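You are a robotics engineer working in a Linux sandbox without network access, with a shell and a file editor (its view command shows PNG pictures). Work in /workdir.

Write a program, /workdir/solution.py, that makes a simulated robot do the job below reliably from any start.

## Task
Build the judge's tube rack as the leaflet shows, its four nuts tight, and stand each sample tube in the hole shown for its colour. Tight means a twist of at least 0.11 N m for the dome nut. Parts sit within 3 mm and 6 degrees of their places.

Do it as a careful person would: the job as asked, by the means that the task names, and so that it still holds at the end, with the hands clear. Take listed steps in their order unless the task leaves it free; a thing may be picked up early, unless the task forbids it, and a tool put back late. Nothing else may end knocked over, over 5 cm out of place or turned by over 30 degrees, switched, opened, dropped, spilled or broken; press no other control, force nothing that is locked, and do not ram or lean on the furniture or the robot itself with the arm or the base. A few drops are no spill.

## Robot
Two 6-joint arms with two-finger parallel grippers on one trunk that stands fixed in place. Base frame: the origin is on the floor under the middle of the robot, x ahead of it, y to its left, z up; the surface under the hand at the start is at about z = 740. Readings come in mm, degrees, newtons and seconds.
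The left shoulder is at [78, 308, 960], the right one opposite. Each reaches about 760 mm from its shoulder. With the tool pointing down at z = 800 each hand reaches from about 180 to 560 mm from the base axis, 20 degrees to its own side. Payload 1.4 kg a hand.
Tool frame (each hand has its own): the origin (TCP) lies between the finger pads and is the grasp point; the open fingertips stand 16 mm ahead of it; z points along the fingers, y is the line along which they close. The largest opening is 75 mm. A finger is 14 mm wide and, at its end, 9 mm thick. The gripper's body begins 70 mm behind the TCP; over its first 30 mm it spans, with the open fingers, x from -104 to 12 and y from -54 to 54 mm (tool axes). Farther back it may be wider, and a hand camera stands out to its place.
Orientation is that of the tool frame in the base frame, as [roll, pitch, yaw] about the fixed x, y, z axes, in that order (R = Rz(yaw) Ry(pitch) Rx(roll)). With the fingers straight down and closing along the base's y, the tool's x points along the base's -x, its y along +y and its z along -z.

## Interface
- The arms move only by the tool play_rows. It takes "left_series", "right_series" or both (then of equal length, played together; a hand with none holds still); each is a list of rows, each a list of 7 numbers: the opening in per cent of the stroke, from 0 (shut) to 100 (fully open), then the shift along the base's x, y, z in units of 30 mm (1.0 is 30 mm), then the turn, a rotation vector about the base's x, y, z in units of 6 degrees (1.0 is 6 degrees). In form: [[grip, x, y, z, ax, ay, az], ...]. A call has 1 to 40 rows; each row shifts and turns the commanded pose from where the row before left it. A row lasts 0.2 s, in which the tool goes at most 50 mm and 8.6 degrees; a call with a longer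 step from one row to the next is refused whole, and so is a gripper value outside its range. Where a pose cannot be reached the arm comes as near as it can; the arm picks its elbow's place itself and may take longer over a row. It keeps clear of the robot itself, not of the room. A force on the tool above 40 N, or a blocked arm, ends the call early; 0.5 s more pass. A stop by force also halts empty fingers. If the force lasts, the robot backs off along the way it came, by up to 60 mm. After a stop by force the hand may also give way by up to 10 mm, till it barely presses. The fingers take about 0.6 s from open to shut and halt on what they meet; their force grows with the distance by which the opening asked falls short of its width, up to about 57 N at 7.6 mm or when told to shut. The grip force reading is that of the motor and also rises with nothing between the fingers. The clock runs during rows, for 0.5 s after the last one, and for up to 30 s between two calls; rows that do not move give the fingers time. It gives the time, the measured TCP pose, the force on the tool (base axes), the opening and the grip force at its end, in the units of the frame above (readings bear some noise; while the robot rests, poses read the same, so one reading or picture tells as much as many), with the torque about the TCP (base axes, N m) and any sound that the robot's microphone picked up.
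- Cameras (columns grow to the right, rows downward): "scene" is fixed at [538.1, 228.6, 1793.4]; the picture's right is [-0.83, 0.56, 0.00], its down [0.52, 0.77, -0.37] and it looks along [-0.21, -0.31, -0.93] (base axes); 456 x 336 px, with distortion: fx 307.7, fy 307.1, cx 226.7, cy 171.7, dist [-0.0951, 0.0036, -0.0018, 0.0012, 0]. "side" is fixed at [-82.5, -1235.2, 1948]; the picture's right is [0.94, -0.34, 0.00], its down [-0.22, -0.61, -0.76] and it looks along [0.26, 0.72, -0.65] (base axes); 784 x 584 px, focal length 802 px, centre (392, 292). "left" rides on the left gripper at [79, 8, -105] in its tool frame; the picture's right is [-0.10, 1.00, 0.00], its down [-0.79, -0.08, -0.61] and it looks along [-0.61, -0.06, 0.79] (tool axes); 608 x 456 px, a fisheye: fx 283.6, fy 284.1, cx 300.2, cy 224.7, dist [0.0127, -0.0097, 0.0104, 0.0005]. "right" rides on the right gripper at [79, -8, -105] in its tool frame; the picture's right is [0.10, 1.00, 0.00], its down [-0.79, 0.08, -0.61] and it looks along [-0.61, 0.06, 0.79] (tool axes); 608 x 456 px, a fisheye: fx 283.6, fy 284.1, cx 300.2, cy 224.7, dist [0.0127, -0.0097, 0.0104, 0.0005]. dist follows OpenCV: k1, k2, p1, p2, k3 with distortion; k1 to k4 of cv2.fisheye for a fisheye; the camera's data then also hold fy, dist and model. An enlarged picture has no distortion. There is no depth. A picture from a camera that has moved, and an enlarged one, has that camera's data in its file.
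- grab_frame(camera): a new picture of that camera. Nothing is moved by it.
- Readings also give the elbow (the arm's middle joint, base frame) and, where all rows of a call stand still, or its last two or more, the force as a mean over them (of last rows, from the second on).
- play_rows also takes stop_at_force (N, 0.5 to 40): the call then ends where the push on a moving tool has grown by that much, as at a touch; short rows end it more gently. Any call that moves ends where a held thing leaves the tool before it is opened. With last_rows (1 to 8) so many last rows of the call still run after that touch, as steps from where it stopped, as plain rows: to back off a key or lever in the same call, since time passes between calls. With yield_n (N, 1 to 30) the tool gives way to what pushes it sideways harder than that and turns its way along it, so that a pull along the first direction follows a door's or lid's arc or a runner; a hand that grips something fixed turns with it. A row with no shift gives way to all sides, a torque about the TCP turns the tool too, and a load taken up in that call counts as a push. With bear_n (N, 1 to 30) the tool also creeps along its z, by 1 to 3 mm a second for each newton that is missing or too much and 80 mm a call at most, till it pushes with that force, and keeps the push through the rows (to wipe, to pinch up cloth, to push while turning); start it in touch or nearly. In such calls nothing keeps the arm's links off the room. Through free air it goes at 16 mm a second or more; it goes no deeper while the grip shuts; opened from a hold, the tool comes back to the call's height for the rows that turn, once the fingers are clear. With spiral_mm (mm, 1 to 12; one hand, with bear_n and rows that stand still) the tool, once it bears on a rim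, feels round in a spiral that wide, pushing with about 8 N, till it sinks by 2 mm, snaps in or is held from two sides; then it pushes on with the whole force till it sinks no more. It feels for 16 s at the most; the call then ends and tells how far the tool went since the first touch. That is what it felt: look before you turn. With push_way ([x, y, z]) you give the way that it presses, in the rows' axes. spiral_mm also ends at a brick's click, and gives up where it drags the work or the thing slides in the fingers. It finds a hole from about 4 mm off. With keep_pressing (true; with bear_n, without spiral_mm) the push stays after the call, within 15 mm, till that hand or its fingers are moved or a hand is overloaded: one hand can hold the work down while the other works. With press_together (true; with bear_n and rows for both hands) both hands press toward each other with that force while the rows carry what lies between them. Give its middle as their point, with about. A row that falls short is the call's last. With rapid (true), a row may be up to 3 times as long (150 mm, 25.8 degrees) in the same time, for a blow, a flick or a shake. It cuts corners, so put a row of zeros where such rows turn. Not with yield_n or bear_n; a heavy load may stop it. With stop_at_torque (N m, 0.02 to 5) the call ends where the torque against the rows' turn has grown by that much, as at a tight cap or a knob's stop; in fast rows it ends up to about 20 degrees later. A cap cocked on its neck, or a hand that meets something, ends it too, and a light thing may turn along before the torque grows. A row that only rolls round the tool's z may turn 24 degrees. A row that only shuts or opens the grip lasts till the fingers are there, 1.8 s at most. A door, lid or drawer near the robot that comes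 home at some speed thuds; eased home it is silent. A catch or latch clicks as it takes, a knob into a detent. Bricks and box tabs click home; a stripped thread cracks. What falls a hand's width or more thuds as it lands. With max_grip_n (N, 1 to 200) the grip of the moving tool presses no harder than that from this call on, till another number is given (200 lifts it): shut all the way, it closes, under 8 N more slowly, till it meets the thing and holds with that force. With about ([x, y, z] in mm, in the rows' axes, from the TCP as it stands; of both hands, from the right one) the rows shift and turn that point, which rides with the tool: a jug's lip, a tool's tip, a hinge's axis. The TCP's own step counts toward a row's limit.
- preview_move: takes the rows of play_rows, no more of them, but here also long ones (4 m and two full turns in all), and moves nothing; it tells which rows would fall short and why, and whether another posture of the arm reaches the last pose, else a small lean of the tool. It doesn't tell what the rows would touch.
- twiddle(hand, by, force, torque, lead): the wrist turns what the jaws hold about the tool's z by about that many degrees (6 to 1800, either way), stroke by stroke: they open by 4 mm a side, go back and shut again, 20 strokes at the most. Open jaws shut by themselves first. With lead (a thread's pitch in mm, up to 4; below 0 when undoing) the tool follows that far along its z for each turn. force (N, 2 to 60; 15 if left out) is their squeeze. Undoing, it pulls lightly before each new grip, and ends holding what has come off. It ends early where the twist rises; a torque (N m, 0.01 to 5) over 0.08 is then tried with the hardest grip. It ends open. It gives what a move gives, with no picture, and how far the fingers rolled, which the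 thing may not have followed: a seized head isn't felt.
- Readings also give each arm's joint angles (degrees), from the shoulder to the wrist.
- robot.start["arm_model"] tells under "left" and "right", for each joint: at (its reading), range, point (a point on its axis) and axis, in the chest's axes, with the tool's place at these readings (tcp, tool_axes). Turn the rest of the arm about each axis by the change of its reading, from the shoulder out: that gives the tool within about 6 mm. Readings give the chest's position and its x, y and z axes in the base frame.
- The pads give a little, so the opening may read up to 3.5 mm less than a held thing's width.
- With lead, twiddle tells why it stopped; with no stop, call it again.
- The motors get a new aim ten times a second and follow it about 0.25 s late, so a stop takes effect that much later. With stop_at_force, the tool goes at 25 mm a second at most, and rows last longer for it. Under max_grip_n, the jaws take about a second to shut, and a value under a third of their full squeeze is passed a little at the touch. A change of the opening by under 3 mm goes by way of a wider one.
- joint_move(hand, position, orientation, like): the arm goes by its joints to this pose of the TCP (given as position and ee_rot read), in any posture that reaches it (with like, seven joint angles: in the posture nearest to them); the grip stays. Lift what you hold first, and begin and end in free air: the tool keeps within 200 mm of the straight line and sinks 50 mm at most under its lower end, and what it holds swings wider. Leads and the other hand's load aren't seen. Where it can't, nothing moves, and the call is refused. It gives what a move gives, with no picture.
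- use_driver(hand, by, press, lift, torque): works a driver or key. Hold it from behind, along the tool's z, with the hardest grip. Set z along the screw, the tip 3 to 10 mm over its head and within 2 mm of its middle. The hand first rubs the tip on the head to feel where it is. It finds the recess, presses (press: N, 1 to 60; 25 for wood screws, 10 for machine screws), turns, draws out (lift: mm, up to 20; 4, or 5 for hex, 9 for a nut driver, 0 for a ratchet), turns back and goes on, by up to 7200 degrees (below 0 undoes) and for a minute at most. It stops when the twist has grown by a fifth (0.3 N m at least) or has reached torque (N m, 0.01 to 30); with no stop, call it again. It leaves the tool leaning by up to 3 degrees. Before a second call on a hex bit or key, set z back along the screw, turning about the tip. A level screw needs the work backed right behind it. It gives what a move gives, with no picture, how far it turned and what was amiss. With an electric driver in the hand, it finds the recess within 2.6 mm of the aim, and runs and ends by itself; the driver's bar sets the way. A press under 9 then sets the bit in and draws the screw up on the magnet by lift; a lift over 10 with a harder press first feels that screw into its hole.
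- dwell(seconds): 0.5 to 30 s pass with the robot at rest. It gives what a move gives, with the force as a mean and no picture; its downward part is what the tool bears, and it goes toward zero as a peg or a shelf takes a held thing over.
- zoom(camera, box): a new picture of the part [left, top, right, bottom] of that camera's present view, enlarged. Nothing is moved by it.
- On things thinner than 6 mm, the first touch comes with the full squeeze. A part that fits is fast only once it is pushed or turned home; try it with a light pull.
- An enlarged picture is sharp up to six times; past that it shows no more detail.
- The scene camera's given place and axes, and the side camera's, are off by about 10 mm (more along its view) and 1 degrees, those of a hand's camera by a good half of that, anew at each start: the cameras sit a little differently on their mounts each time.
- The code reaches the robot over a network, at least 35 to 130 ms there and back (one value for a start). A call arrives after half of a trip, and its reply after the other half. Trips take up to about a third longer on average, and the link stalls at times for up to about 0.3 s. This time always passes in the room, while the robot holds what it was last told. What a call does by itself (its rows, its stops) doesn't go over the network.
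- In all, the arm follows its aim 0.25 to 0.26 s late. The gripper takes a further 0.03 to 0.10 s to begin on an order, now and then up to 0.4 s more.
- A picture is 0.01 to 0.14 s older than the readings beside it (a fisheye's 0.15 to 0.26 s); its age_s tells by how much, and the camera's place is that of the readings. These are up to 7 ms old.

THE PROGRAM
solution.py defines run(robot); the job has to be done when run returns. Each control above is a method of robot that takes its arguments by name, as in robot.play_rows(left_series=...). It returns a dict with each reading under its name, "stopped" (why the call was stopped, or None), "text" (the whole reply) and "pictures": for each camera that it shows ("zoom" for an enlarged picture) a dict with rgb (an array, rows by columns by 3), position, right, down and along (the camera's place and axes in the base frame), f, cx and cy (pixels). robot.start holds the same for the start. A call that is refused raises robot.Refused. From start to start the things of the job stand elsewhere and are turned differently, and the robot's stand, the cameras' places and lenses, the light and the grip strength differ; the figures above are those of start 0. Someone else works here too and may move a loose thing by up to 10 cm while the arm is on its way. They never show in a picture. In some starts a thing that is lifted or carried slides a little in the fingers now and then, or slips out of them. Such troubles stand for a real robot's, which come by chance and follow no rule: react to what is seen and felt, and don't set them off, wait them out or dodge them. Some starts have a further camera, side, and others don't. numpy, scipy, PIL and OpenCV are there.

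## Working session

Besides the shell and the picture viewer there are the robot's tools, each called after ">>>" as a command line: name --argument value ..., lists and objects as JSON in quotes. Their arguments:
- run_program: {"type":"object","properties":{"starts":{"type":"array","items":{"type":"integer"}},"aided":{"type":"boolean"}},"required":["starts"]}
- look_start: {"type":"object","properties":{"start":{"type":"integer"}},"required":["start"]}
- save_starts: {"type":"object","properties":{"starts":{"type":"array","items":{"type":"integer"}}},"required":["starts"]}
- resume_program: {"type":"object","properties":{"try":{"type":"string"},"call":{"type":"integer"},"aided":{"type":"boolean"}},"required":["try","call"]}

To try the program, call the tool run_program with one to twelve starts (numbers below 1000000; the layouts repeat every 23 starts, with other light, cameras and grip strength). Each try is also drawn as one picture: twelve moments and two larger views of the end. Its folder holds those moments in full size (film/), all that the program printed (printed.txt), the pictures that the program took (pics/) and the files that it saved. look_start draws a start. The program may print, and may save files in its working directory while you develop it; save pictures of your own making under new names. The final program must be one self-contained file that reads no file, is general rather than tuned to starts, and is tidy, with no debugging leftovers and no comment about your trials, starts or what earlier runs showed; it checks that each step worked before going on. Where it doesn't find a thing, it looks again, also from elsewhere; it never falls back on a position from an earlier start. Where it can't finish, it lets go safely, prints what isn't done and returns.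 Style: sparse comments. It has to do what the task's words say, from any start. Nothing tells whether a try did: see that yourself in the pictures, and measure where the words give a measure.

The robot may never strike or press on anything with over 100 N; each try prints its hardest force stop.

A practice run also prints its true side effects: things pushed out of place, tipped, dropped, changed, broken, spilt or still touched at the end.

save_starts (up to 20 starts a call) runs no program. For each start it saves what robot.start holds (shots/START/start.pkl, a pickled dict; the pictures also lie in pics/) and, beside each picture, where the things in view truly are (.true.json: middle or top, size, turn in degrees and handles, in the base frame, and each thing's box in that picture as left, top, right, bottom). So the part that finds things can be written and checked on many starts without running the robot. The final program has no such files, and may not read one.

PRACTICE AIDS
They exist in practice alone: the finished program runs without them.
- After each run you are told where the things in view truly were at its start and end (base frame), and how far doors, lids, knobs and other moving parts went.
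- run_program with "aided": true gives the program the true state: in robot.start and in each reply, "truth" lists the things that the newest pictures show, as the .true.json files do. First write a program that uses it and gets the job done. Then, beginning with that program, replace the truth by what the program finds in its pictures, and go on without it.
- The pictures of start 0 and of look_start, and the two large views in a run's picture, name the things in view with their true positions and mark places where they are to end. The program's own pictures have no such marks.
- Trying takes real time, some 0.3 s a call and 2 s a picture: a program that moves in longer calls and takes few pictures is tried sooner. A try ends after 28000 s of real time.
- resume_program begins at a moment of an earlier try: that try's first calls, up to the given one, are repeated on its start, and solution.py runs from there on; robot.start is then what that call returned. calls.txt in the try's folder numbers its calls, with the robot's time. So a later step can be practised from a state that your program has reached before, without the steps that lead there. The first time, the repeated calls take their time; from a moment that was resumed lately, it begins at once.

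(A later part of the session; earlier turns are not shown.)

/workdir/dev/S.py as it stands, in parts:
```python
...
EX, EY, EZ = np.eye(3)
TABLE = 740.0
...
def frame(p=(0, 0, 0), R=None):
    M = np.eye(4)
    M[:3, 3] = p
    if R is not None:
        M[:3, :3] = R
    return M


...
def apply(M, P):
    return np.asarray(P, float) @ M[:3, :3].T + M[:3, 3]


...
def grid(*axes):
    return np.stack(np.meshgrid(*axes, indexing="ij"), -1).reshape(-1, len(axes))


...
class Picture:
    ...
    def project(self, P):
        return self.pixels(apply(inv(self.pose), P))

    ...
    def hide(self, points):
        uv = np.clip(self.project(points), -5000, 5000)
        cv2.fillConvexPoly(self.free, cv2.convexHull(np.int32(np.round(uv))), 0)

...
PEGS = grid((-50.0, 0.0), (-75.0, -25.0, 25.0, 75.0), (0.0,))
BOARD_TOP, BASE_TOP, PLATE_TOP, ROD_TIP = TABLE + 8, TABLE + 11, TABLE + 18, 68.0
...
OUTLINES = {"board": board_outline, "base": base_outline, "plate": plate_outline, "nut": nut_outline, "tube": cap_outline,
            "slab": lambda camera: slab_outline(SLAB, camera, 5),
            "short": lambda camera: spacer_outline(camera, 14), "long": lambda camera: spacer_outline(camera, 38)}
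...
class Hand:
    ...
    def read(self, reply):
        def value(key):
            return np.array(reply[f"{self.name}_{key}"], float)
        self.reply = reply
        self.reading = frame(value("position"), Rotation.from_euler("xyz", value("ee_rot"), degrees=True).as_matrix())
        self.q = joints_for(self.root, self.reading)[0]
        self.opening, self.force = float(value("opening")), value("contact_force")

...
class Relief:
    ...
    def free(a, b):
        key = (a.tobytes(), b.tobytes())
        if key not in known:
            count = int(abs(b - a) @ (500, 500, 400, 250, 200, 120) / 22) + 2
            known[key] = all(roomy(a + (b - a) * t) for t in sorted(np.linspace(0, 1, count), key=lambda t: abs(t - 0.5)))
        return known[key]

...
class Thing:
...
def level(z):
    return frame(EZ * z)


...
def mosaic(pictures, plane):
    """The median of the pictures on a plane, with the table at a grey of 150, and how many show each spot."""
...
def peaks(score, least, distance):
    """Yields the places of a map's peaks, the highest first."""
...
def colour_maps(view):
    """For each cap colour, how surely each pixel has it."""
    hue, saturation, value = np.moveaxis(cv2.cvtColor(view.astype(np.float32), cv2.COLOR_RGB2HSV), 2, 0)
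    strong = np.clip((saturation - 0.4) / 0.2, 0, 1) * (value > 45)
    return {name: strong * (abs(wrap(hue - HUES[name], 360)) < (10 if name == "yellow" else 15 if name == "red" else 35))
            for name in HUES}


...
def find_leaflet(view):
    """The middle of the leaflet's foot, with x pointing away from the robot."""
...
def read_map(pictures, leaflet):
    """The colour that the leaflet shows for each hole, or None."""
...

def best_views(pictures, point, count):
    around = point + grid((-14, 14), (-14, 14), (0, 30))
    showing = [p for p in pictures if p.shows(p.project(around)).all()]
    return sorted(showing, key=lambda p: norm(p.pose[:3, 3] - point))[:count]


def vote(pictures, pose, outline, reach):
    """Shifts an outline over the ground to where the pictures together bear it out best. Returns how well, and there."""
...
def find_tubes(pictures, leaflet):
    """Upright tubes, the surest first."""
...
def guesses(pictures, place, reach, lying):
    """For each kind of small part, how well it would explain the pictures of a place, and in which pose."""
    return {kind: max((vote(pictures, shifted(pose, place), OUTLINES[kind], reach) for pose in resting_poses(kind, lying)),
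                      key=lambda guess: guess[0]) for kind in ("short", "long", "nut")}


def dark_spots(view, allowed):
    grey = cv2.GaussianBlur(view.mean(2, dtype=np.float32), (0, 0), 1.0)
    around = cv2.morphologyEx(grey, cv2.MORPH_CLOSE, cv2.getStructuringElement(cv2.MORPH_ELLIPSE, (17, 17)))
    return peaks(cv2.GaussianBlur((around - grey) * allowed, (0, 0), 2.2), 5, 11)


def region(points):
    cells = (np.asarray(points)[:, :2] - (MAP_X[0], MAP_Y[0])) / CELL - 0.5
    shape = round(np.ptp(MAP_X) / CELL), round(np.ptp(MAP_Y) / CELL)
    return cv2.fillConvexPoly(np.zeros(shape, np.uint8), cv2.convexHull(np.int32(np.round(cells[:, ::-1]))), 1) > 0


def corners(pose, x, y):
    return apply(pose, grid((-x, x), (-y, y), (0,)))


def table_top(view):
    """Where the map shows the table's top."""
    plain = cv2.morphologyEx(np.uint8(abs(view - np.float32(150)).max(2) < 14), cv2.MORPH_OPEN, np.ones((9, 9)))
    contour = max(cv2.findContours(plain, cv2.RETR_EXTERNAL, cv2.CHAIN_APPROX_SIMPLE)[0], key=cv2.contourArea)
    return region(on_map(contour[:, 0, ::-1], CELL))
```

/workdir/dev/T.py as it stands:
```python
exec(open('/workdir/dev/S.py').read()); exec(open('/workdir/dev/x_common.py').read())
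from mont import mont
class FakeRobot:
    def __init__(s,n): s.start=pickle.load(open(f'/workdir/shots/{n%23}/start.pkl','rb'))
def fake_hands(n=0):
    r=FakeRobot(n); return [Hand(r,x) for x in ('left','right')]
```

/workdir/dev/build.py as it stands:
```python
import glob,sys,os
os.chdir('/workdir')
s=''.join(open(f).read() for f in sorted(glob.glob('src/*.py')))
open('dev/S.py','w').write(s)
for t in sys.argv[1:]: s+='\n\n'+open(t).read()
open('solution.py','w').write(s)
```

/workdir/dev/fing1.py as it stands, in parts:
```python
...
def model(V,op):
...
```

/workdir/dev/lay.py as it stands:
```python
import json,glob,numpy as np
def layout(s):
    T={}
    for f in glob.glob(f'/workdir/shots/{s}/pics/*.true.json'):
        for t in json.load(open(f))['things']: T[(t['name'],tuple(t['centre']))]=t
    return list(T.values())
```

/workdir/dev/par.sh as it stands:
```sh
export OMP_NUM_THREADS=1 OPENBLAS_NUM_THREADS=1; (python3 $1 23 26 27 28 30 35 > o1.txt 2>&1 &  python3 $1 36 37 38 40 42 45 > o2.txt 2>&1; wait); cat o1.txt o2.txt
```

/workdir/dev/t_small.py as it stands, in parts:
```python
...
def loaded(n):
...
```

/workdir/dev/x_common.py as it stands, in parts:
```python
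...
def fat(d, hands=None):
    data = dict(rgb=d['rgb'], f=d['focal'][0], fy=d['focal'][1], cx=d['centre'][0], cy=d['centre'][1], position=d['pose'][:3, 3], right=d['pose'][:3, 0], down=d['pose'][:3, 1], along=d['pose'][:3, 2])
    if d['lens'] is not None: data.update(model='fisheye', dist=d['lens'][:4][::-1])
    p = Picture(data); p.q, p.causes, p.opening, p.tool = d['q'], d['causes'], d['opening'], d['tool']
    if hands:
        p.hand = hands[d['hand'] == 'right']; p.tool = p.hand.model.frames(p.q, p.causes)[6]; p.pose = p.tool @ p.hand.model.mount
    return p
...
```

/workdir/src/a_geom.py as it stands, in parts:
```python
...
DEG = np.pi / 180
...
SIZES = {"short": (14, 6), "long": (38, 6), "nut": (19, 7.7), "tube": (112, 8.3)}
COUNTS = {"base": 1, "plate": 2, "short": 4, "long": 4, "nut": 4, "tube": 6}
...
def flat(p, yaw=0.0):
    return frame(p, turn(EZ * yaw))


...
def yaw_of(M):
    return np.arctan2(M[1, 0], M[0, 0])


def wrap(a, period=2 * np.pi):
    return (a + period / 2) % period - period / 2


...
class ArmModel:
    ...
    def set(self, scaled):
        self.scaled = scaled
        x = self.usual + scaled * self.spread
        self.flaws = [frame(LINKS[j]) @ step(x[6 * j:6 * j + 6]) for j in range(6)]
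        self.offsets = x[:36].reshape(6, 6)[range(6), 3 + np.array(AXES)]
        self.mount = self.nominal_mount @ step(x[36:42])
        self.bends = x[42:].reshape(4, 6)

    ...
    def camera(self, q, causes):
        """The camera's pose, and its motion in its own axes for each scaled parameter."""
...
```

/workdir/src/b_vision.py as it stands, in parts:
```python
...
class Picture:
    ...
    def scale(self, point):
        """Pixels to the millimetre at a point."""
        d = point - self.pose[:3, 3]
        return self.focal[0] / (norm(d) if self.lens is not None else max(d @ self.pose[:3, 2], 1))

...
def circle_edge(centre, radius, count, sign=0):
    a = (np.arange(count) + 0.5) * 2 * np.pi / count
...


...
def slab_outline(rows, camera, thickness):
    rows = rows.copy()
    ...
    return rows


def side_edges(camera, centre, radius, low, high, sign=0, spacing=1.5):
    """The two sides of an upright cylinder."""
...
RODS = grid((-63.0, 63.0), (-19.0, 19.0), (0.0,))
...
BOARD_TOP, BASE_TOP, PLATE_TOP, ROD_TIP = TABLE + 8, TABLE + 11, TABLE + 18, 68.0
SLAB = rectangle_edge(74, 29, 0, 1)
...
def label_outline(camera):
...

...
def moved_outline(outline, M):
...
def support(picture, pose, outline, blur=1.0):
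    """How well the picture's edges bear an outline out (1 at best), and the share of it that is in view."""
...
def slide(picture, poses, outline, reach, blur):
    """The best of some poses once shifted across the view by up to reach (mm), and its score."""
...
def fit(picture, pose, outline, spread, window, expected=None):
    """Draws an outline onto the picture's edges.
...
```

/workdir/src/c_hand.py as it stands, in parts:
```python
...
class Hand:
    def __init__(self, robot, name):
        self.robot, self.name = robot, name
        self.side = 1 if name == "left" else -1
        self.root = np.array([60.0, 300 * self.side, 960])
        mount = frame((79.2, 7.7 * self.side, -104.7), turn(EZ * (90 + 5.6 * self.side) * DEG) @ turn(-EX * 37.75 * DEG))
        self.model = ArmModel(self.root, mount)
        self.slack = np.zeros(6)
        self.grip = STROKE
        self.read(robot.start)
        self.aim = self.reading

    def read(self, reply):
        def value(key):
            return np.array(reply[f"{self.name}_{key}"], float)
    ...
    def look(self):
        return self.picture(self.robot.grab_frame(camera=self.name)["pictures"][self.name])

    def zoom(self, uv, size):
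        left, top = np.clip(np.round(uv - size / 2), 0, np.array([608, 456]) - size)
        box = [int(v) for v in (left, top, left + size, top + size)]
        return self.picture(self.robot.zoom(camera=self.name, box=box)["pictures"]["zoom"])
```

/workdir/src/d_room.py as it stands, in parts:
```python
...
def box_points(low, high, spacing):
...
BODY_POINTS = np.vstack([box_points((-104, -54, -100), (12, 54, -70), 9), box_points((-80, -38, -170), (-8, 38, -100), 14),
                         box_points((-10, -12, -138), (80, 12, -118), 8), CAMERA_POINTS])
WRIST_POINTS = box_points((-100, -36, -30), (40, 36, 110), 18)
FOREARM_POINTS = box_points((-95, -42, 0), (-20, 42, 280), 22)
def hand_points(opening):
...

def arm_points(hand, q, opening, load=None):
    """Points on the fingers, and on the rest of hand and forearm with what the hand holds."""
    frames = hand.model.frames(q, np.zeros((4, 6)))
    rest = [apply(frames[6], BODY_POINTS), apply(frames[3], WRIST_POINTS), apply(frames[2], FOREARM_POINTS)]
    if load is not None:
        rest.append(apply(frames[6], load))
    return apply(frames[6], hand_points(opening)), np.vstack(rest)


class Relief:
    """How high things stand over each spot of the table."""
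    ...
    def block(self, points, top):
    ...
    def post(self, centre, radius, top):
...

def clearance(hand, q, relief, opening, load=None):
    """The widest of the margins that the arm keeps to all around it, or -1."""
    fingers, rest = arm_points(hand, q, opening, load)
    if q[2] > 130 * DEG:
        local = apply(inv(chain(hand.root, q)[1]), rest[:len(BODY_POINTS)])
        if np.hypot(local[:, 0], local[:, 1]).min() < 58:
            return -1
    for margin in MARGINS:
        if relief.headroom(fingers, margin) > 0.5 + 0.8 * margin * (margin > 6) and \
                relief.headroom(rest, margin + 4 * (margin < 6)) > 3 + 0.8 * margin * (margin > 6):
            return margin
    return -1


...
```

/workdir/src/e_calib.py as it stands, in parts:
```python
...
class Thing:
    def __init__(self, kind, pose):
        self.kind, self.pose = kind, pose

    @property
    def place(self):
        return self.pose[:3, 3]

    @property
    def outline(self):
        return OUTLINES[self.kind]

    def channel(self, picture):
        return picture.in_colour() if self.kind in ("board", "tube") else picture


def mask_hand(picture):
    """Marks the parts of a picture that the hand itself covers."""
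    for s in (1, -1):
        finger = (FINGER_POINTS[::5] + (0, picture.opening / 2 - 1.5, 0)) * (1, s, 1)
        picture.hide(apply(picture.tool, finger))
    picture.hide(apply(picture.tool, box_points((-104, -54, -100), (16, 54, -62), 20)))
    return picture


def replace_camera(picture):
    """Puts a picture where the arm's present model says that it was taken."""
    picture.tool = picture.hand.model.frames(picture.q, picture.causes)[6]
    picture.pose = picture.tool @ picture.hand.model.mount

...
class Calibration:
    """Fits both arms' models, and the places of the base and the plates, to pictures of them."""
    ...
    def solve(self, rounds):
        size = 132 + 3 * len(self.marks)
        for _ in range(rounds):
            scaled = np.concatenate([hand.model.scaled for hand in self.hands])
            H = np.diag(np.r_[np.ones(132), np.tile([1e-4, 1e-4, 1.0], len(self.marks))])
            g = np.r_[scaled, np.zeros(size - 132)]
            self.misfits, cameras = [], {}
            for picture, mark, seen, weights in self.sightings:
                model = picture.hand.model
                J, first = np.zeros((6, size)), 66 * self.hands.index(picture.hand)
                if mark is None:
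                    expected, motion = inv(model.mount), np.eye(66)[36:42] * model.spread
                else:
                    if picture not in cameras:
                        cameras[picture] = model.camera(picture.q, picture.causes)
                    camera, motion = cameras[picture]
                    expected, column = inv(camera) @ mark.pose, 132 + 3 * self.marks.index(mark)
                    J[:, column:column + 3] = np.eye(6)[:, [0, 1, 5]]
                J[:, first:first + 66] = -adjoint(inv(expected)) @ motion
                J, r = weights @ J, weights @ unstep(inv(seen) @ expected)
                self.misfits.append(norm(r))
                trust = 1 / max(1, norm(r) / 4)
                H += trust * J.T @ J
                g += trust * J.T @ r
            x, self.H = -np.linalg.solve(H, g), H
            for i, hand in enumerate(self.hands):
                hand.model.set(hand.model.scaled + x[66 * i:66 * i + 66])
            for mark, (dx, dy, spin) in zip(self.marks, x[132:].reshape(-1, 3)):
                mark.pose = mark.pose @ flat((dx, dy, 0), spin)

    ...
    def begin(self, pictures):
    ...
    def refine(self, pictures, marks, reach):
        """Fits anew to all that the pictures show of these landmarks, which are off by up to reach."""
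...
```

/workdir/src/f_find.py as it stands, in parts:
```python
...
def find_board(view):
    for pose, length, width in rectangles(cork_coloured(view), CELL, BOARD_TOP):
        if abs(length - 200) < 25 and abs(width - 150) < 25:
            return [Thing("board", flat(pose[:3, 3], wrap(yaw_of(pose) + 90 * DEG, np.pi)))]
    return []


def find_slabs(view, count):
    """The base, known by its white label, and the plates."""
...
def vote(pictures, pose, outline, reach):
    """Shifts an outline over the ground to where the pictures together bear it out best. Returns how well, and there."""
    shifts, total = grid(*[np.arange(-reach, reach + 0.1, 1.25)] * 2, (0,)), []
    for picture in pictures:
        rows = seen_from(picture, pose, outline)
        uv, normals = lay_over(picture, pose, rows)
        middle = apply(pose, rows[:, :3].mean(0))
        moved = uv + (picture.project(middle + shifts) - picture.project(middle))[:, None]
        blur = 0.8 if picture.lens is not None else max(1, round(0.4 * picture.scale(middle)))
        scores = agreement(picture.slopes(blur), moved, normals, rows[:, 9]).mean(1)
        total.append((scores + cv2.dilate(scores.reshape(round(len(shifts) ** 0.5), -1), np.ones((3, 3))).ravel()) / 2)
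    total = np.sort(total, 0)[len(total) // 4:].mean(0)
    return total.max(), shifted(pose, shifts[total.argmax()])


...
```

View /workdir/dev/m.png

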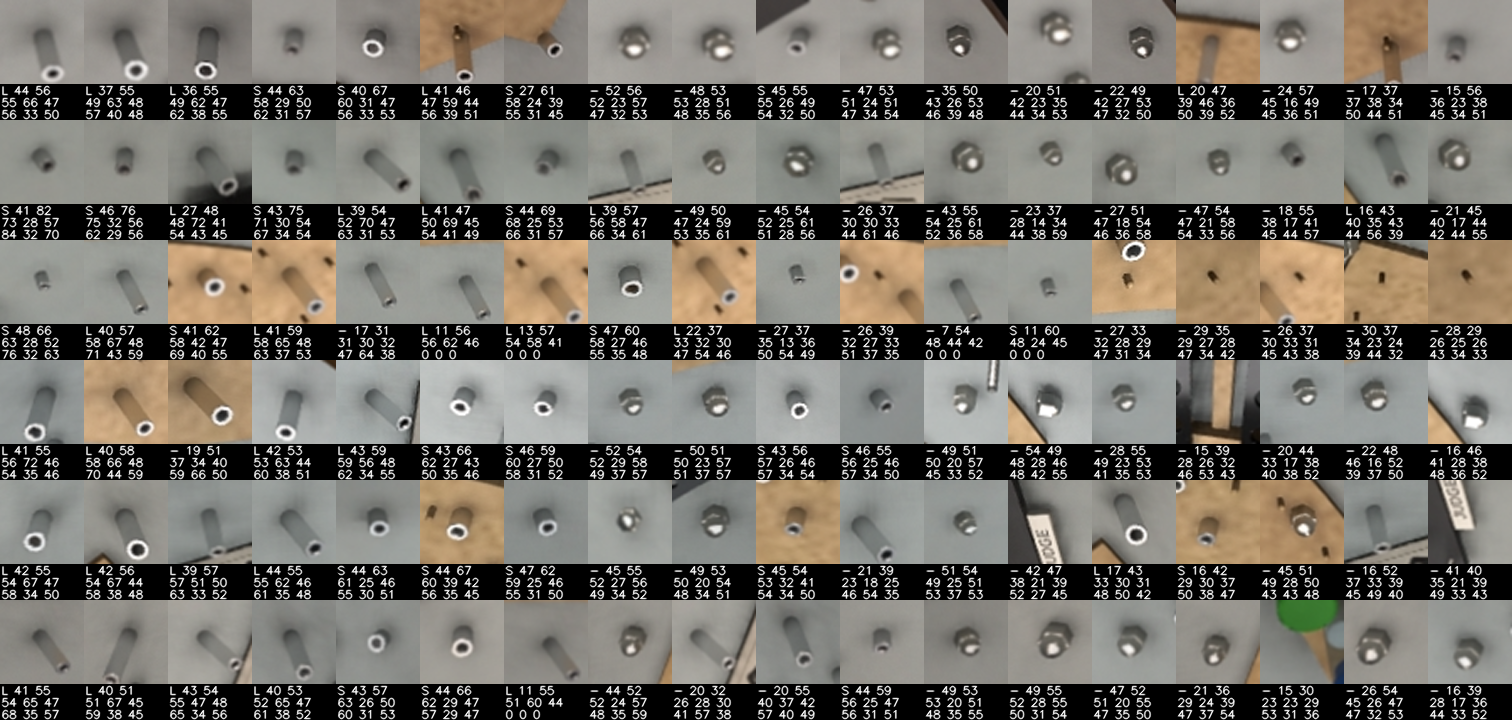

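View /workdir/dev/m2.png

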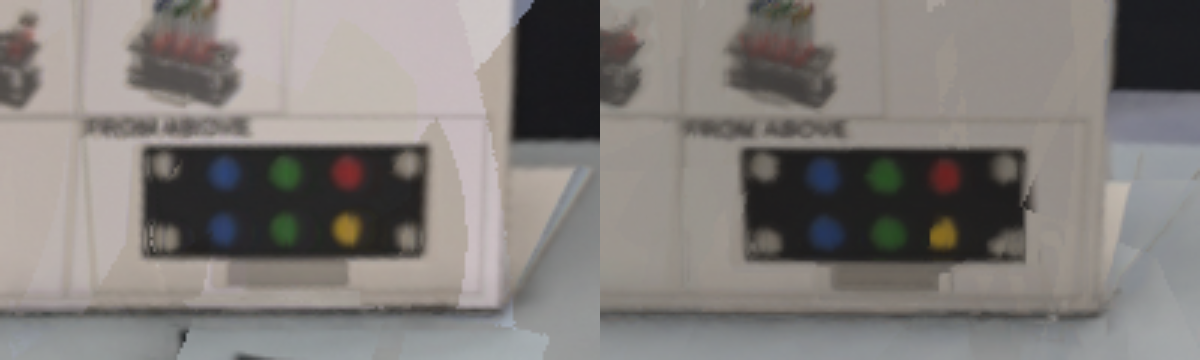

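```bash
cd /workdir && python3 - <<'E'
s=open('src/f_find.py').read()
s=s.replace("np.clip((saturation - 0.4) / 0.2, 0, 1) * (value > 45)","np.clip((saturation - 0.28) / 0.17, 0, 1) * (value > 45)")
s=s.replace("abs(view - np.float32(150)).max(2) < 14","abs(view - np.float32(156)).max(2) < 25")
s=s.replace("""    return peaks(cv2.GaussianBlur((around - grey) * allowed, (0, 0), 2.2), 5, 11)""","""    return list(itertools.islice(peaks(cv2.GaussianBlur((around - grey) * allowed, (0, 0), 2.2), 7, 13), 60))""")
s+='''

def best_guess(guessed):
    """The kind that some guesses point to. A short spacer's outline also fits the foot of the other parts."""
    if guessed["long"][0] > max(0.44, guessed["short"][0] - 0.12):
        return "long"
    return "nut" if guessed["nut"][0] > guessed["short"][0] - 0.035 else "short"


def find_parts(pictures, table, board, covers):
    """What may be spacers and nuts, the surest first. covers holds the corners of all that hides the ground."""
    pictures = [copy.copy(picture) for picture in pictures]
    for picture in pictures:
        picture.free = picture.free.copy()
        for points in covers:
            if apply(inv(picture.pose), points)[:, 2].max() > 0:
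                picture.hide(points)
    grounds = [(TABLE, table & ~region(corners(board.pose, 75, 100)) if board else table)]
    if board:
        pegs = np.any([region(corners(board.pose @ frame(peg), 6, 6)) for peg in PEGS], 0)
        grounds.append((BOARD_TOP, region(corners(board.pose, 73, 98)) & ~pegs))
    spots = []
    for z, allowed in grounds:
        view, count = mosaic(pictures, level(z + 1))
        view[count == 0] = 130
        spots += [(strength, np.r_[place, z]) for place, strength in dark_spots(view, allowed & (count > 0))]
    parts = []
    for strength, place in sorted(spots, key=lambda spot: -spot[0]):
        views = best_views(pictures, place, 7, 4)
        if not views or any(norm((part.place - place)[:2]) < 17 and part.score > 0.6 for part in parts):
            continue
        if vote(views[:4], frame(place), OUTLINES["short"], 5)[0] + strength / 200 > 0.45:
            guessed = guesses(views, place, 5, False)
            part = Thing(best_guess(guessed), guessed[best_guess(guessed)][1])
            part.score = guessed[part.kind][0] + min(strength, 45) / 150 - 0.2 / len(views)
            parts.append(part)
    parts.sort(key=lambda part: -part.score)
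    return [part for i, part in enumerate(parts) if all(norm(part.place - other.place) > 14 for other in parts[:i])]
'''
s=s.replace('''def best_views(pictures, point, count):
    around = point + grid((-14, 14), (-14, 14), (0, 30))
''','''def best_views(pictures, point, count, size=14):
    around = point + grid((-size, size), (-size, size), (0, 2 * size))
''')
open('src/f_find.py','w').write(s)
E
python3 dev/build.py; cd dev
cat > t_leaf.py <<'E'
from t_small import *
exec(open('S.py').read())
for n in map(int,sys.argv[1:]):
    hands,pics,marks,T=loaded(n); t0=time.time()
    low,count=mosaic(pics,level(741)); L=find_leaflet(low); m=read_map(pics,L); tubes=find_tubes(pics,L); t1=time.time()
    print(n,L[:2,3],''.join(c[0] for c in m),' '.join('%s%.0f'%(t.colour[0],100*t.score) for t in tubes),'t%.0f'%(t1-t0))
    board=marks[0]; top=table_top(low)&~region(apply(L,grid((-6,300),(-220,220),(0,))))
    box=lambda M,x,y,a,b: apply(M,grid((-x,x),(-y,y),(a,b)))
    covers=[box(m.pose,76,31,-5,0) if m.kind=='plate' else apply(m.pose,grid((-76,76),(-44,31),(-11,0))) for m in marks[1:]]
    covers+=[np.vstack([box(t.pose,22,22,-6,35) for t in tubes[:6]])]+[box(t.pose,8,8,30,112) for t in tubes[:6]]
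    parts=find_parts(pics,top,board,covers)
    print('   ',len(parts),'t%.0f'%(time.time()-t1))
    ims=[]
    for r in parts[:18]:
        t=min([t for t in T if 'spacer' in t[0]],key=lambda t:norm(t[1][:2]-r.place[:2])); d=norm(t[1][:2]-r.place[:2])
        v=best_views(pics,r.place,1,4)[0]; u=v.project(r.place+EZ*8); im=cv2.resize(cv2.getRectSubPix(v.rgb[:,:,::-1].copy(),(50,50),tuple(map(float,u))),(80,80),interpolation=cv2.INTER_CUBIC)
        im=np.vstack([im,np.zeros((14,80,3),np.uint8)])
        cv2.putText(im,'%s %s %.0f'%(t[0][0].upper() if d<12 else '-',r.kind,100*r.score),(1,90),0,.38,(255,255,255),1,cv2.LINE_AA)
        ims.append(im)
    ims+=[ims[0]*0]*(18-len(ims)); cv2.imwrite(f'leaf{n}.png',np.hstack(ims))
E
bash par.sh t_leaf.py; python3 -c "
import cv2,numpy as np
cv2.imwrite('m.png',np.vstack([cv2.imread(f'leaf{n}.png') for n in (23,26,27,28,30,35,36,37,38,40,42,45)]))"
```

```text
23 [684.25 -25.25] bbggyr y81 g62 r61 g40 b38 b37 g-16 b-21 t9
    20 t7
26 [754.75  16.75] bbggyr y80 g71 r58 b46 b34 g32 g-11 t6
    28 t7
27 [ 789.25 -151.25] bbggyr y83 b79 g74 r70 b56 g47 r2 b1 r-1 r-3 g-7 b-8 y-17 b-40 t5
    25 t8
28 [ 763.75 -167.75] bbggyr y80 r80 g80 b65 b59 g48 y-1 g-1 g-6 b-7 r-9 t8
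    17 t7
30 [751.75  13.75] bbggyr y84 r79 g78 g74 b61 b50 t6
    18 t6
35 [844.75 -53.75] bbggyr y79 g66 b49 r49 g49 b47 r36 g0 r-1 r-5 b-7 b-15 r-22 t6
    16 t7
36 [802.75 -64.25] bbggyr g80 r73 y71 b63 b46 g36 r-4 r-5 r-12 g-12 b-21 t10
    16 t6
37 [ 705.25 -140.75] bbggyr y77 g74 b72 r66 g55 b52 g-16 t7
    20 t7
38 [765.25  49.75] bbggyr b80 y78 g70 r70 g68 b63 r6 r-3 r-5 y-8 y-15 t5
    24 t8
40 [ 753.25 -116.75] bbggyr y82 g70 g63 b57 r56 b43 y-6 t8
    24 t8
42 [750.25  60.25] bbggyr y80 r68 g66 b62 b52 g46 r-4 y-13 t6
    20 t6
45 [736.75   0.25] bbggyr y81 b78 g73 g72 b50 r44 r22 r1 t6
    19 t7
```

View /workdir/dev/m.png

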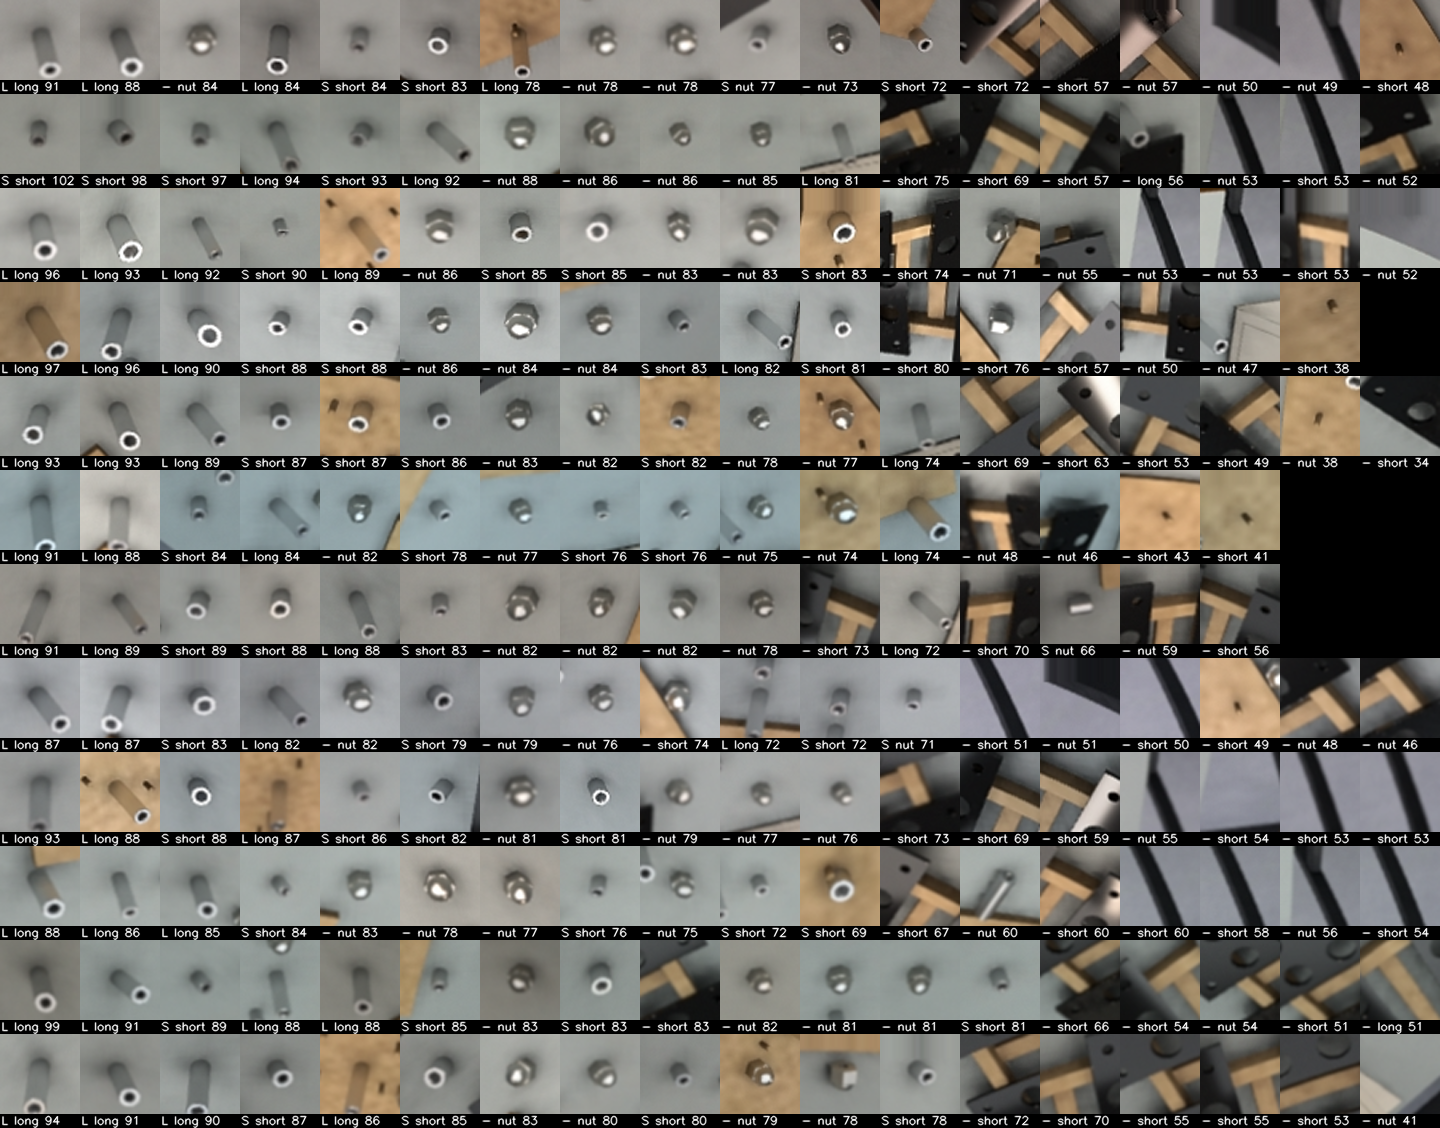

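```bash
cd /workdir && python3 - <<'E'
s=open('src/b_vision.py').read()
s+='''

def locate(picture, poses, outline, reach, spread, expected=None):
    """Fits an outline from the best of some poses that may be off by up to reach. Returns its support and pose."""
    blur = max(1.2, round(0.35 * picture.scale(poses[0][:3, 3]), 1), reach * picture.scale(poses[0][:3, 3]) / 30)
    pose = slide(picture, poses, outline, reach, blur)[0]
    pose = fit(picture, pose, outline, spread, 2.5 * blur, expected)[0]
    score, share = support(picture, pose, outline, 1.0 if picture.lens is not None else 1.5)
    return score * min(1, share / 0.25), pose
'''
open('src/b_vision.py','w').write(s)

s=open('src/d_room.py').read()
s=s.replace('''def arm_points(hand, q, opening, load=None):
    """Points on the fingers, and on the rest of hand and forearm with what the hand holds."""
    frames = hand.model.frames(q, np.zeros((4, 6)))
    rest = [apply(frames[6], BODY_POINTS), apply(frames[3], WRIST_POINTS), apply(frames[2], FOREARM_POINTS)]
    if load is not None:
        rest.append(apply(frames[6], load))
    return apply(frames[6], hand_points(opening)), np.vstack(rest)
''','''def arm_points(hand, q, opening, load=None, tool=None):
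    """Points on the fingers, and on the rest of hand and forearm with what the hand holds."""
    frames = hand.model.frames(q, np.zeros((4, 6)))
    tool = frames[6] if tool is None else tool
    rest = [apply(tool, BODY_POINTS), apply(frames[3], WRIST_POINTS), apply(frames[2], FOREARM_POINTS)]
    if load is not None:
        rest.append(apply(tool, load))
    return apply(tool, hand_points(opening)), np.vstack(rest)
''').replace("def clearance(hand, q, relief, opening, load=None):","def clearance(hand, q, relief, opening, load=None, tool=None):").replace("arm_points(hand, q, opening, load)\n    if q[2]","arm_points(hand, q, opening, load, tool)\n    if q[2]")
open('src/d_room.py','w').write(s)

s=open('src/e_calib.py').read()
s=s.replace('''        self.kind, self.pose = kind, pose

    @property
    def place(self):
        return self.pose[:3, 3]
''','''        self.kind, self.pose = kind, pose
        self.colour, self.score = None, 1.0

    @property
    def place(self):
        return self.pose[:3, 3]

    @property
    def lying(self):
        return abs(self.pose[2, 2]) < 0.5

    @property
    def body(self):
        """Points on its surface, in its own axes."""
        if self.kind in SIZES:
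            length, radius = SIZES[self.kind]
            return np.vstack([circle_edge(EZ * z, radius, 10)[:, :3] for z in np.linspace(0, length, length // 14 + 2)])
        return box_points((-74, -29, -4 if self.kind == "plate" else -11), (74, 29, 0), 12)

    @property
    def points(self):
        return apply(self.pose, self.body)

    @property
    def middle(self):
        return self.points.mean(0)
''')
s=s.replace("            self.misfits, cameras = [], {}\n","            cameras = {}\n").replace("                self.misfits.append(norm(r))\n","").replace("x, self.H = -np.linalg.solve(H, g), H","x = -np.linalg.solve(H, g)")
open('src/e_calib.py','w').write(s)

s=open('src/c_hand.py').read()
s=s.replace('''    def zoom(self, uv, size):
        left, top = np.clip(np.round(uv - size / 2), 0, np.array([608, 456]) - size)
''','''    def zoom(self, point, radius):
        """An enlarged picture of what lies within a radius of a point."""
        self.lens.pose = self.tool @ self.model.mount
        size = int(np.clip(2 * radius * self.lens.scale(point), 100, 400))
        left, top = np.clip(np.round(self.lens.project(point) - size / 2), 0, self.lens.size - size)
''').replace("        self.aim = self.reading\n\n    def read","        self.aim = self.reading\n        self.lens = None\n\n    def read").replace('''        return self.picture(self.robot.grab_frame(camera=self.name)["pictures"][self.name])''','''        picture = self.picture(self.robot.grab_frame(camera=self.name)["pictures"][self.name])
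        self.lens = copy.copy(picture)
        return picture''')
open('src/c_hand.py','w').write(s)
E
cat > src/g_scene.py <<'E'


# ---------------------------------------------------------------- the scene

def crosses_slab(camera, points, z):
    """Whether the line of sight to each point meets a slab of the rack at that height, and whether before the point."""
    t = (z - camera[2]) / np.where(points[:, 2] == camera[2], 1e-6, points[:, 2] - camera[2])
    hit = camera + t[:, None] * (points - camera)
    return (abs(hit[:, 0]) < 75) & (abs(hit[:, 1]) < 30) & (t > 0), t < 1


class Rack(Thing):
    """The base, with the parts built onto it posed in its own axes."""

    def __init__(self, pose):
        super().__init__("base", pose)
        self.parts = []

    @property
    def decks(self):
        return [0.0] + [part.place[2] for part in self.parts if part.kind == "plate"]

    def bare_from(self, rod):
        return max([0] + [part.points[:, 2].max() for part in self.parts
                          if part.kind == "plate" or norm((part.place - rod)[:2]) < 1])

    def outline(self, camera):
        rows = [label_outline(camera)]
        rows += [side_edges(camera, rod, 2.45, self.bare_from(rod) + 2, ROD_TIP - 2, 0, 5) for rod in RODS
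                 if self.bare_from(rod) < ROD_TIP - 6]
        rows += [side_edges(camera, part.place, 6, 2, 36, 0, 6) for part in self.parts if part.kind == "long"]
        rows = np.vstack(rows)
        for z in self.decks[1:]:
            rows = rows[~np.all(crosses_slab(camera, rows[:, :3], z), 0)]
        for deck in self.decks:
            rim = moved_outline(lambda eye: slab_outline(SLAB, eye, 4 if deck else 8), frame(EZ * deck))(camera)
            rim = rim[(rim[:, 1] > -28) | (abs(rim[:, 0]) > 42) | (deck > 0)]
            for z in set(self.decks) - {deck}:
                rim = rim[~crosses_slab(camera, rim[:, :3], z)[0]]
            rows = np.vstack([rows, rim])
        return rows

    def raise_on(self, relief, spared=None):
        """Draws the rack into a relief, but for the rod at a spared place."""
        relief.block(corners(self.pose, 74, 29), BASE_TOP + self.decks[-1])
        relief.block(apply(self.pose, grid((-30, 30), (-43, -29), (0,))), BASE_TOP - 2)
        for rod in RODS:
            if spared is None or norm((rod - spared)[:2]) > 1:
                relief.post(apply(self.pose, rod), 2.5, BASE_TOP + ROD_TIP)
        for part in self.parts:
            relief.block(apply(self.pose, part.points), BASE_TOP + part.points[:, 2].max())


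class Scene:
    """What is known of the table."""

    def __init__(self):
        self.board = self.leaflet = self.rack = self.colours = self.area = None
        self.stand, self.block, self.loose, self.leads = [], [], [], []

    def wanted(self, kind):
        return COUNTS[kind] - sum(part.kind == kind for part in self.rack.parts)

    def ground(self, place):
        on_board = self.board and np.all(abs(apply(inv(self.board.pose), place)[:2]) < (75, 100))
        return BOARD_TOP if on_board else TABLE

    def relief(self, without=None, spared=None):
        relief = Relief()
        if self.board:
            relief.block(corners(self.board.pose, 75, 100), BOARD_TOP)
            for peg in PEGS:
                relief.post(apply(self.board.pose, peg), 1.5, BOARD_TOP + 11)
        if self.leaflet is not None:
            for depth in range(0, 140, 7):
                relief.block(apply(self.leaflet, grid((depth - 2, 200), (-218, 218), (0,))), TABLE + 10 + 2.2 * depth)
        for points in self.stand + self.block + [thing.points for thing in self.loose if thing is not without]:
            relief.block(points, points[:, 2].max())
        if self.rack and self.rack is not without:
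            self.rack.raise_on(relief, spared)
        return relief

    def covers(self):
        """The corners of what hides the table."""
        hiding = [thing.points for thing in self.loose + [self.rack] if thing.kind in ("base", "plate", "tube")]
        hiding += [apply(self.rack.pose, part.points) for part in self.rack.parts]
        hiding += [apply(self.rack.pose, grid((-32, 32), (-45, -29), (-11, -2)))]
        return hiding + [np.vstack(pieces) for pieces in (self.stand, self.block) if pieces]

    def note_stand(self, plates):
        if len(plates) == 2 and abs(norm(plates[0].place - plates[1].place) - 90) < 8:
            middle = frame((plates[0].place + plates[1].place) / 2, plates[0].pose[:3, :3])
            self.stand = [apply(middle, grid(x, y, z)) for x, y, z in (
                ((-55, -41), (-83, 83), (-18, -4)), ((41, 55), (-83, 83), (-18, -4)), ((-41, 41), (-8, 8), (-18, -12)))]

    def note_block(self, tubes):
        if len(tubes) == 6:
            middle, sides, angle = cv2.minAreaRect(np.float32([tube.place[:2] for tube in tubes]))
            if max(sides) < 115:
                x, y = np.array(sides) / 2 + 25
                self.block = [apply(flat((*middle, TABLE), angle * DEG), grid((-x, x), (-y, y), (0, 42)))]

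    def take_in_slabs(self, pictures):
        """Finds the board, the base and the loose plates. Returns them."""
        view, count = mosaic(pictures, level(750))
        self.board = find_board(view) or self.board
        slabs = find_slabs(view, count)
        if self.rack and self.rack.parts:
            tops = find_slabs(*mosaic(pictures, level(BASE_TOP + self.rack.decks[-1] - 1)))
            trials = [flat((*top.place[:2], BASE_TOP), yaw_of(top.pose) + half) for top in tops for half in (0, np.pi)]
            votes = [vote(best_views(pictures, pose[:3, 3], 5), pose, self.rack.outline, 6) for pose in trials + [self.rack.pose]
                     if pose[:3, 0] @ self.rack.pose[:3, 0] > 0]
            self.rack.pose = max(votes, key=lambda v: v[0])[1]
        else:
            self.rack = next((Rack(slab.pose) for slab in slabs if slab.kind == "base"), None)
        if not self.rack:
            return []
        plates = [slab for slab in slabs if slab.kind == "plate" and norm(slab.place - self.rack.place) > 50]
        self.loose = plates[:self.wanted("plate")]
        for plate in self.loose:
            heights = [frame((*plate.place[:2], z), plate.pose[:3, :3]) for z in (PLATE_TOP, self.ground(plate.place) + 4)]
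            plate.pose = max((vote(best_views(pictures, plate.place, 6), pose, OUTLINES["slab"], 8) for pose in heights),
                             key=lambda v: v[0])[1]
        return [mark for mark in (self.board, self.rack) if mark] + self.loose

    def take_in_rest(self, pictures):
        view = mosaic(pictures, level(TABLE + 1))[0]
        if self.leaflet is None or self.colours is None:
            self.leaflet = find_leaflet(view)
            if self.leaflet is None:
                return
            self.colours = read_map(pictures, self.leaflet)
        self.note_stand(self.loose)
        tubes = [tube for tube in find_tubes(pictures, self.leaflet) if tube.score > 0.15
                 and np.any(abs(apply(inv(self.rack.pose), tube.place)[:2]) > (74, 29))][:self.wanted("tube")]
        self.note_block(tubes)
        self.loose += tubes
        table = table_top(view) & ~region(apply(self.leaflet, grid((-6, 300), (-220, 220), (0,))))
        parts = find_parts(pictures, table & ~region(corners(self.rack.pose, 76, 31)), self.board, self.covers())
        count = sum(self.wanted(kind) for kind in ("short", "long", "nut"))
        self.loose += parts[:count]
        self.leads = parts[count:count + 6]
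        if self.area is None:
            sure = [thing.points for thing in self.loose + [self.rack] if thing.score > 0.7] + self.block
            self.area = region(np.vstack(sure + [corners(self.leaflet, 0, 210)]))

    def complete(self):
        if not self.rack or not self.colours:
            return False
        found = [sum(thing.kind in kinds for thing in self.loose) for kinds in (("plate",), ("tube",), ("short", "long", "nut"))]
        return found == [self.wanted("plate"), self.wanted("tube"), sum(map(self.wanted, ("short", "long", "nut")))]
E
python3 - <<'E'
s=open('/workdir/src/f_find.py').read()
s=s.replace('''            return [Thing("board", flat(pose[:3, 3], wrap(yaw_of(pose) + 90 * DEG, np.pi)))]
    return []''','''            return Thing("board", flat(pose[:3, 3], wrap(yaw_of(pose) + 90 * DEG, np.pi)))
    return None''')
s=s.replace('''    shifts, total = grid(*[np.arange(-reach''','''    if not pictures:
        return 0.0, pose
    shifts, total = grid(*[np.arange(-reach''')
open('/workdir/src/f_find.py','w').write(s)
E
python3 dev/build.py; cd dev
cat > t_scene.py <<'E'
from T import *
import sys
from lay import layout
for n in map(int,sys.argv[1:]):
    hands=fake_hands(); pics=[fat(d,hands) for d in pickle.load(open(f'../runs/019_start{n}/log.pkl','rb'))]
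    t0=time.time(); cal=Calibration(hands); cal.begin(pics); sc=Scene()
    cal.refine(pics,sc.take_in_slabs(pics),10); sc.take_in_rest(pics)
    print(n,'t%.0f'%(time.time()-t0),sc.complete(),' '.join('%s%.0f'%(t.kind[0],100*t.score if t.kind!='plate' else t.place[2]) for t in sc.loose),'|',' '.join('%s%.0f'%(t.kind[0],100*t.score) for t in sc.leads),len(sc.stand),len(sc.block))
    pickle.dump((sc,[h.model.scaled for h in hands]),open(f'scene{n}.pkl','wb'))
    z=sc.relief().z.T[140:520,130:720][::-1,::-1]; cv2.imwrite(f'leaf{n}.png',cv2.applyColorMap(np.uint8(np.clip(np.sqrt(z-740)*22,0,255)),cv2.COLORMAP_TURBO))
import resource; print(resource.getrusage(0).ru_maxrss/1e3)
E
bash par.sh t_scene.py;  python3 mont.py m.png 3 0.8 leaf{23,26,27,35,36,45}.png
```

```text
23 t20 True p758 p758 t82 t62 t61 t44 t41 t39 l92 l86 n84 s84 l82 s82 l80 n78 n78 n76 s71 n71 | n50 n48 s47 3 1
26 t27 True p758 p758 t80 t80 t60 t48 t34 t34 s100 s98 s97 l95 s93 l91 l90 n87 n87 n87 n86 l81 | n54 s54 n53 s52 n52 s52 3 1
27 t22 True p758 p758 t84 t79 t74 t70 t56 t47 l96 l93 l92 s90 l88 n86 s86 n83 s83 s82 n82 n73 | n53 n53 n52 n52 n51 s51 3 1
28 t20 True p758 p758 t81 t81 t80 t64 t61 t47 l100 l94 l89 s88 s87 n86 n85 n84 s83 s83 l82 s76 | s58 n52 n51 s50 s48 n47 3 1
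30 t23 True p758 p758 t84 t78 t78 t74 t59 t50 l95 l92 l90 s88 s87 s85 n83 n82 s81 n78 n77 l74 | n53 n48 n36 3 1
35 t21 True p758 p758 t80 t67 t51 t51 t49 t49 l92 l88 l83 s82 n82 s78 s77 n77 s76 s76 n74 l74 | s43 n42 s41 3 1
349.64
36 t21 True p758 p758 t81 t71 t70 t62 t43 t35 l90 l89 s89 l88 s88 s82 n82 n82 n81 n78 l71 n66 | s39 s36 3 1
37 t25 True p758 p758 t77 t74 t72 t66 t56 t52 l87 l86 s84 l82 n81 n79 s78 s76 n76 s74 l73 s73 | n51 s50 s49 s45 n43 s35 3 1
38 t22 True p758 p758 t78 t77 t69 t69 t68 t63 l93 l88 s87 l87 l87 s86 n81 n80 s80 s80 n77 n76 | n57 n54 s53 s53 s53 n52 3 1
40 t21 True p758 p758 t84 t70 t63 t58 t56 t43 l88 l86 l85 s85 n83 n79 s76 n76 n75 s72 s64 n61 | s60 s59 n56 n53 s53 n52 3 1
42 t24 True p758 p758 t80 t68 t67 t65 t54 t49 l95 l91 s89 l88 l88 s86 s85 n83 n82 n81 s81 n81 | n41 3 1
45 t22 True p758 p758 t82 t78 t75 t71 t60 t56 l93 l91 l90 s87 l85 s84 n83 s80 n79 n79 s79 n78 | s55 n39 3 1
352.116
```

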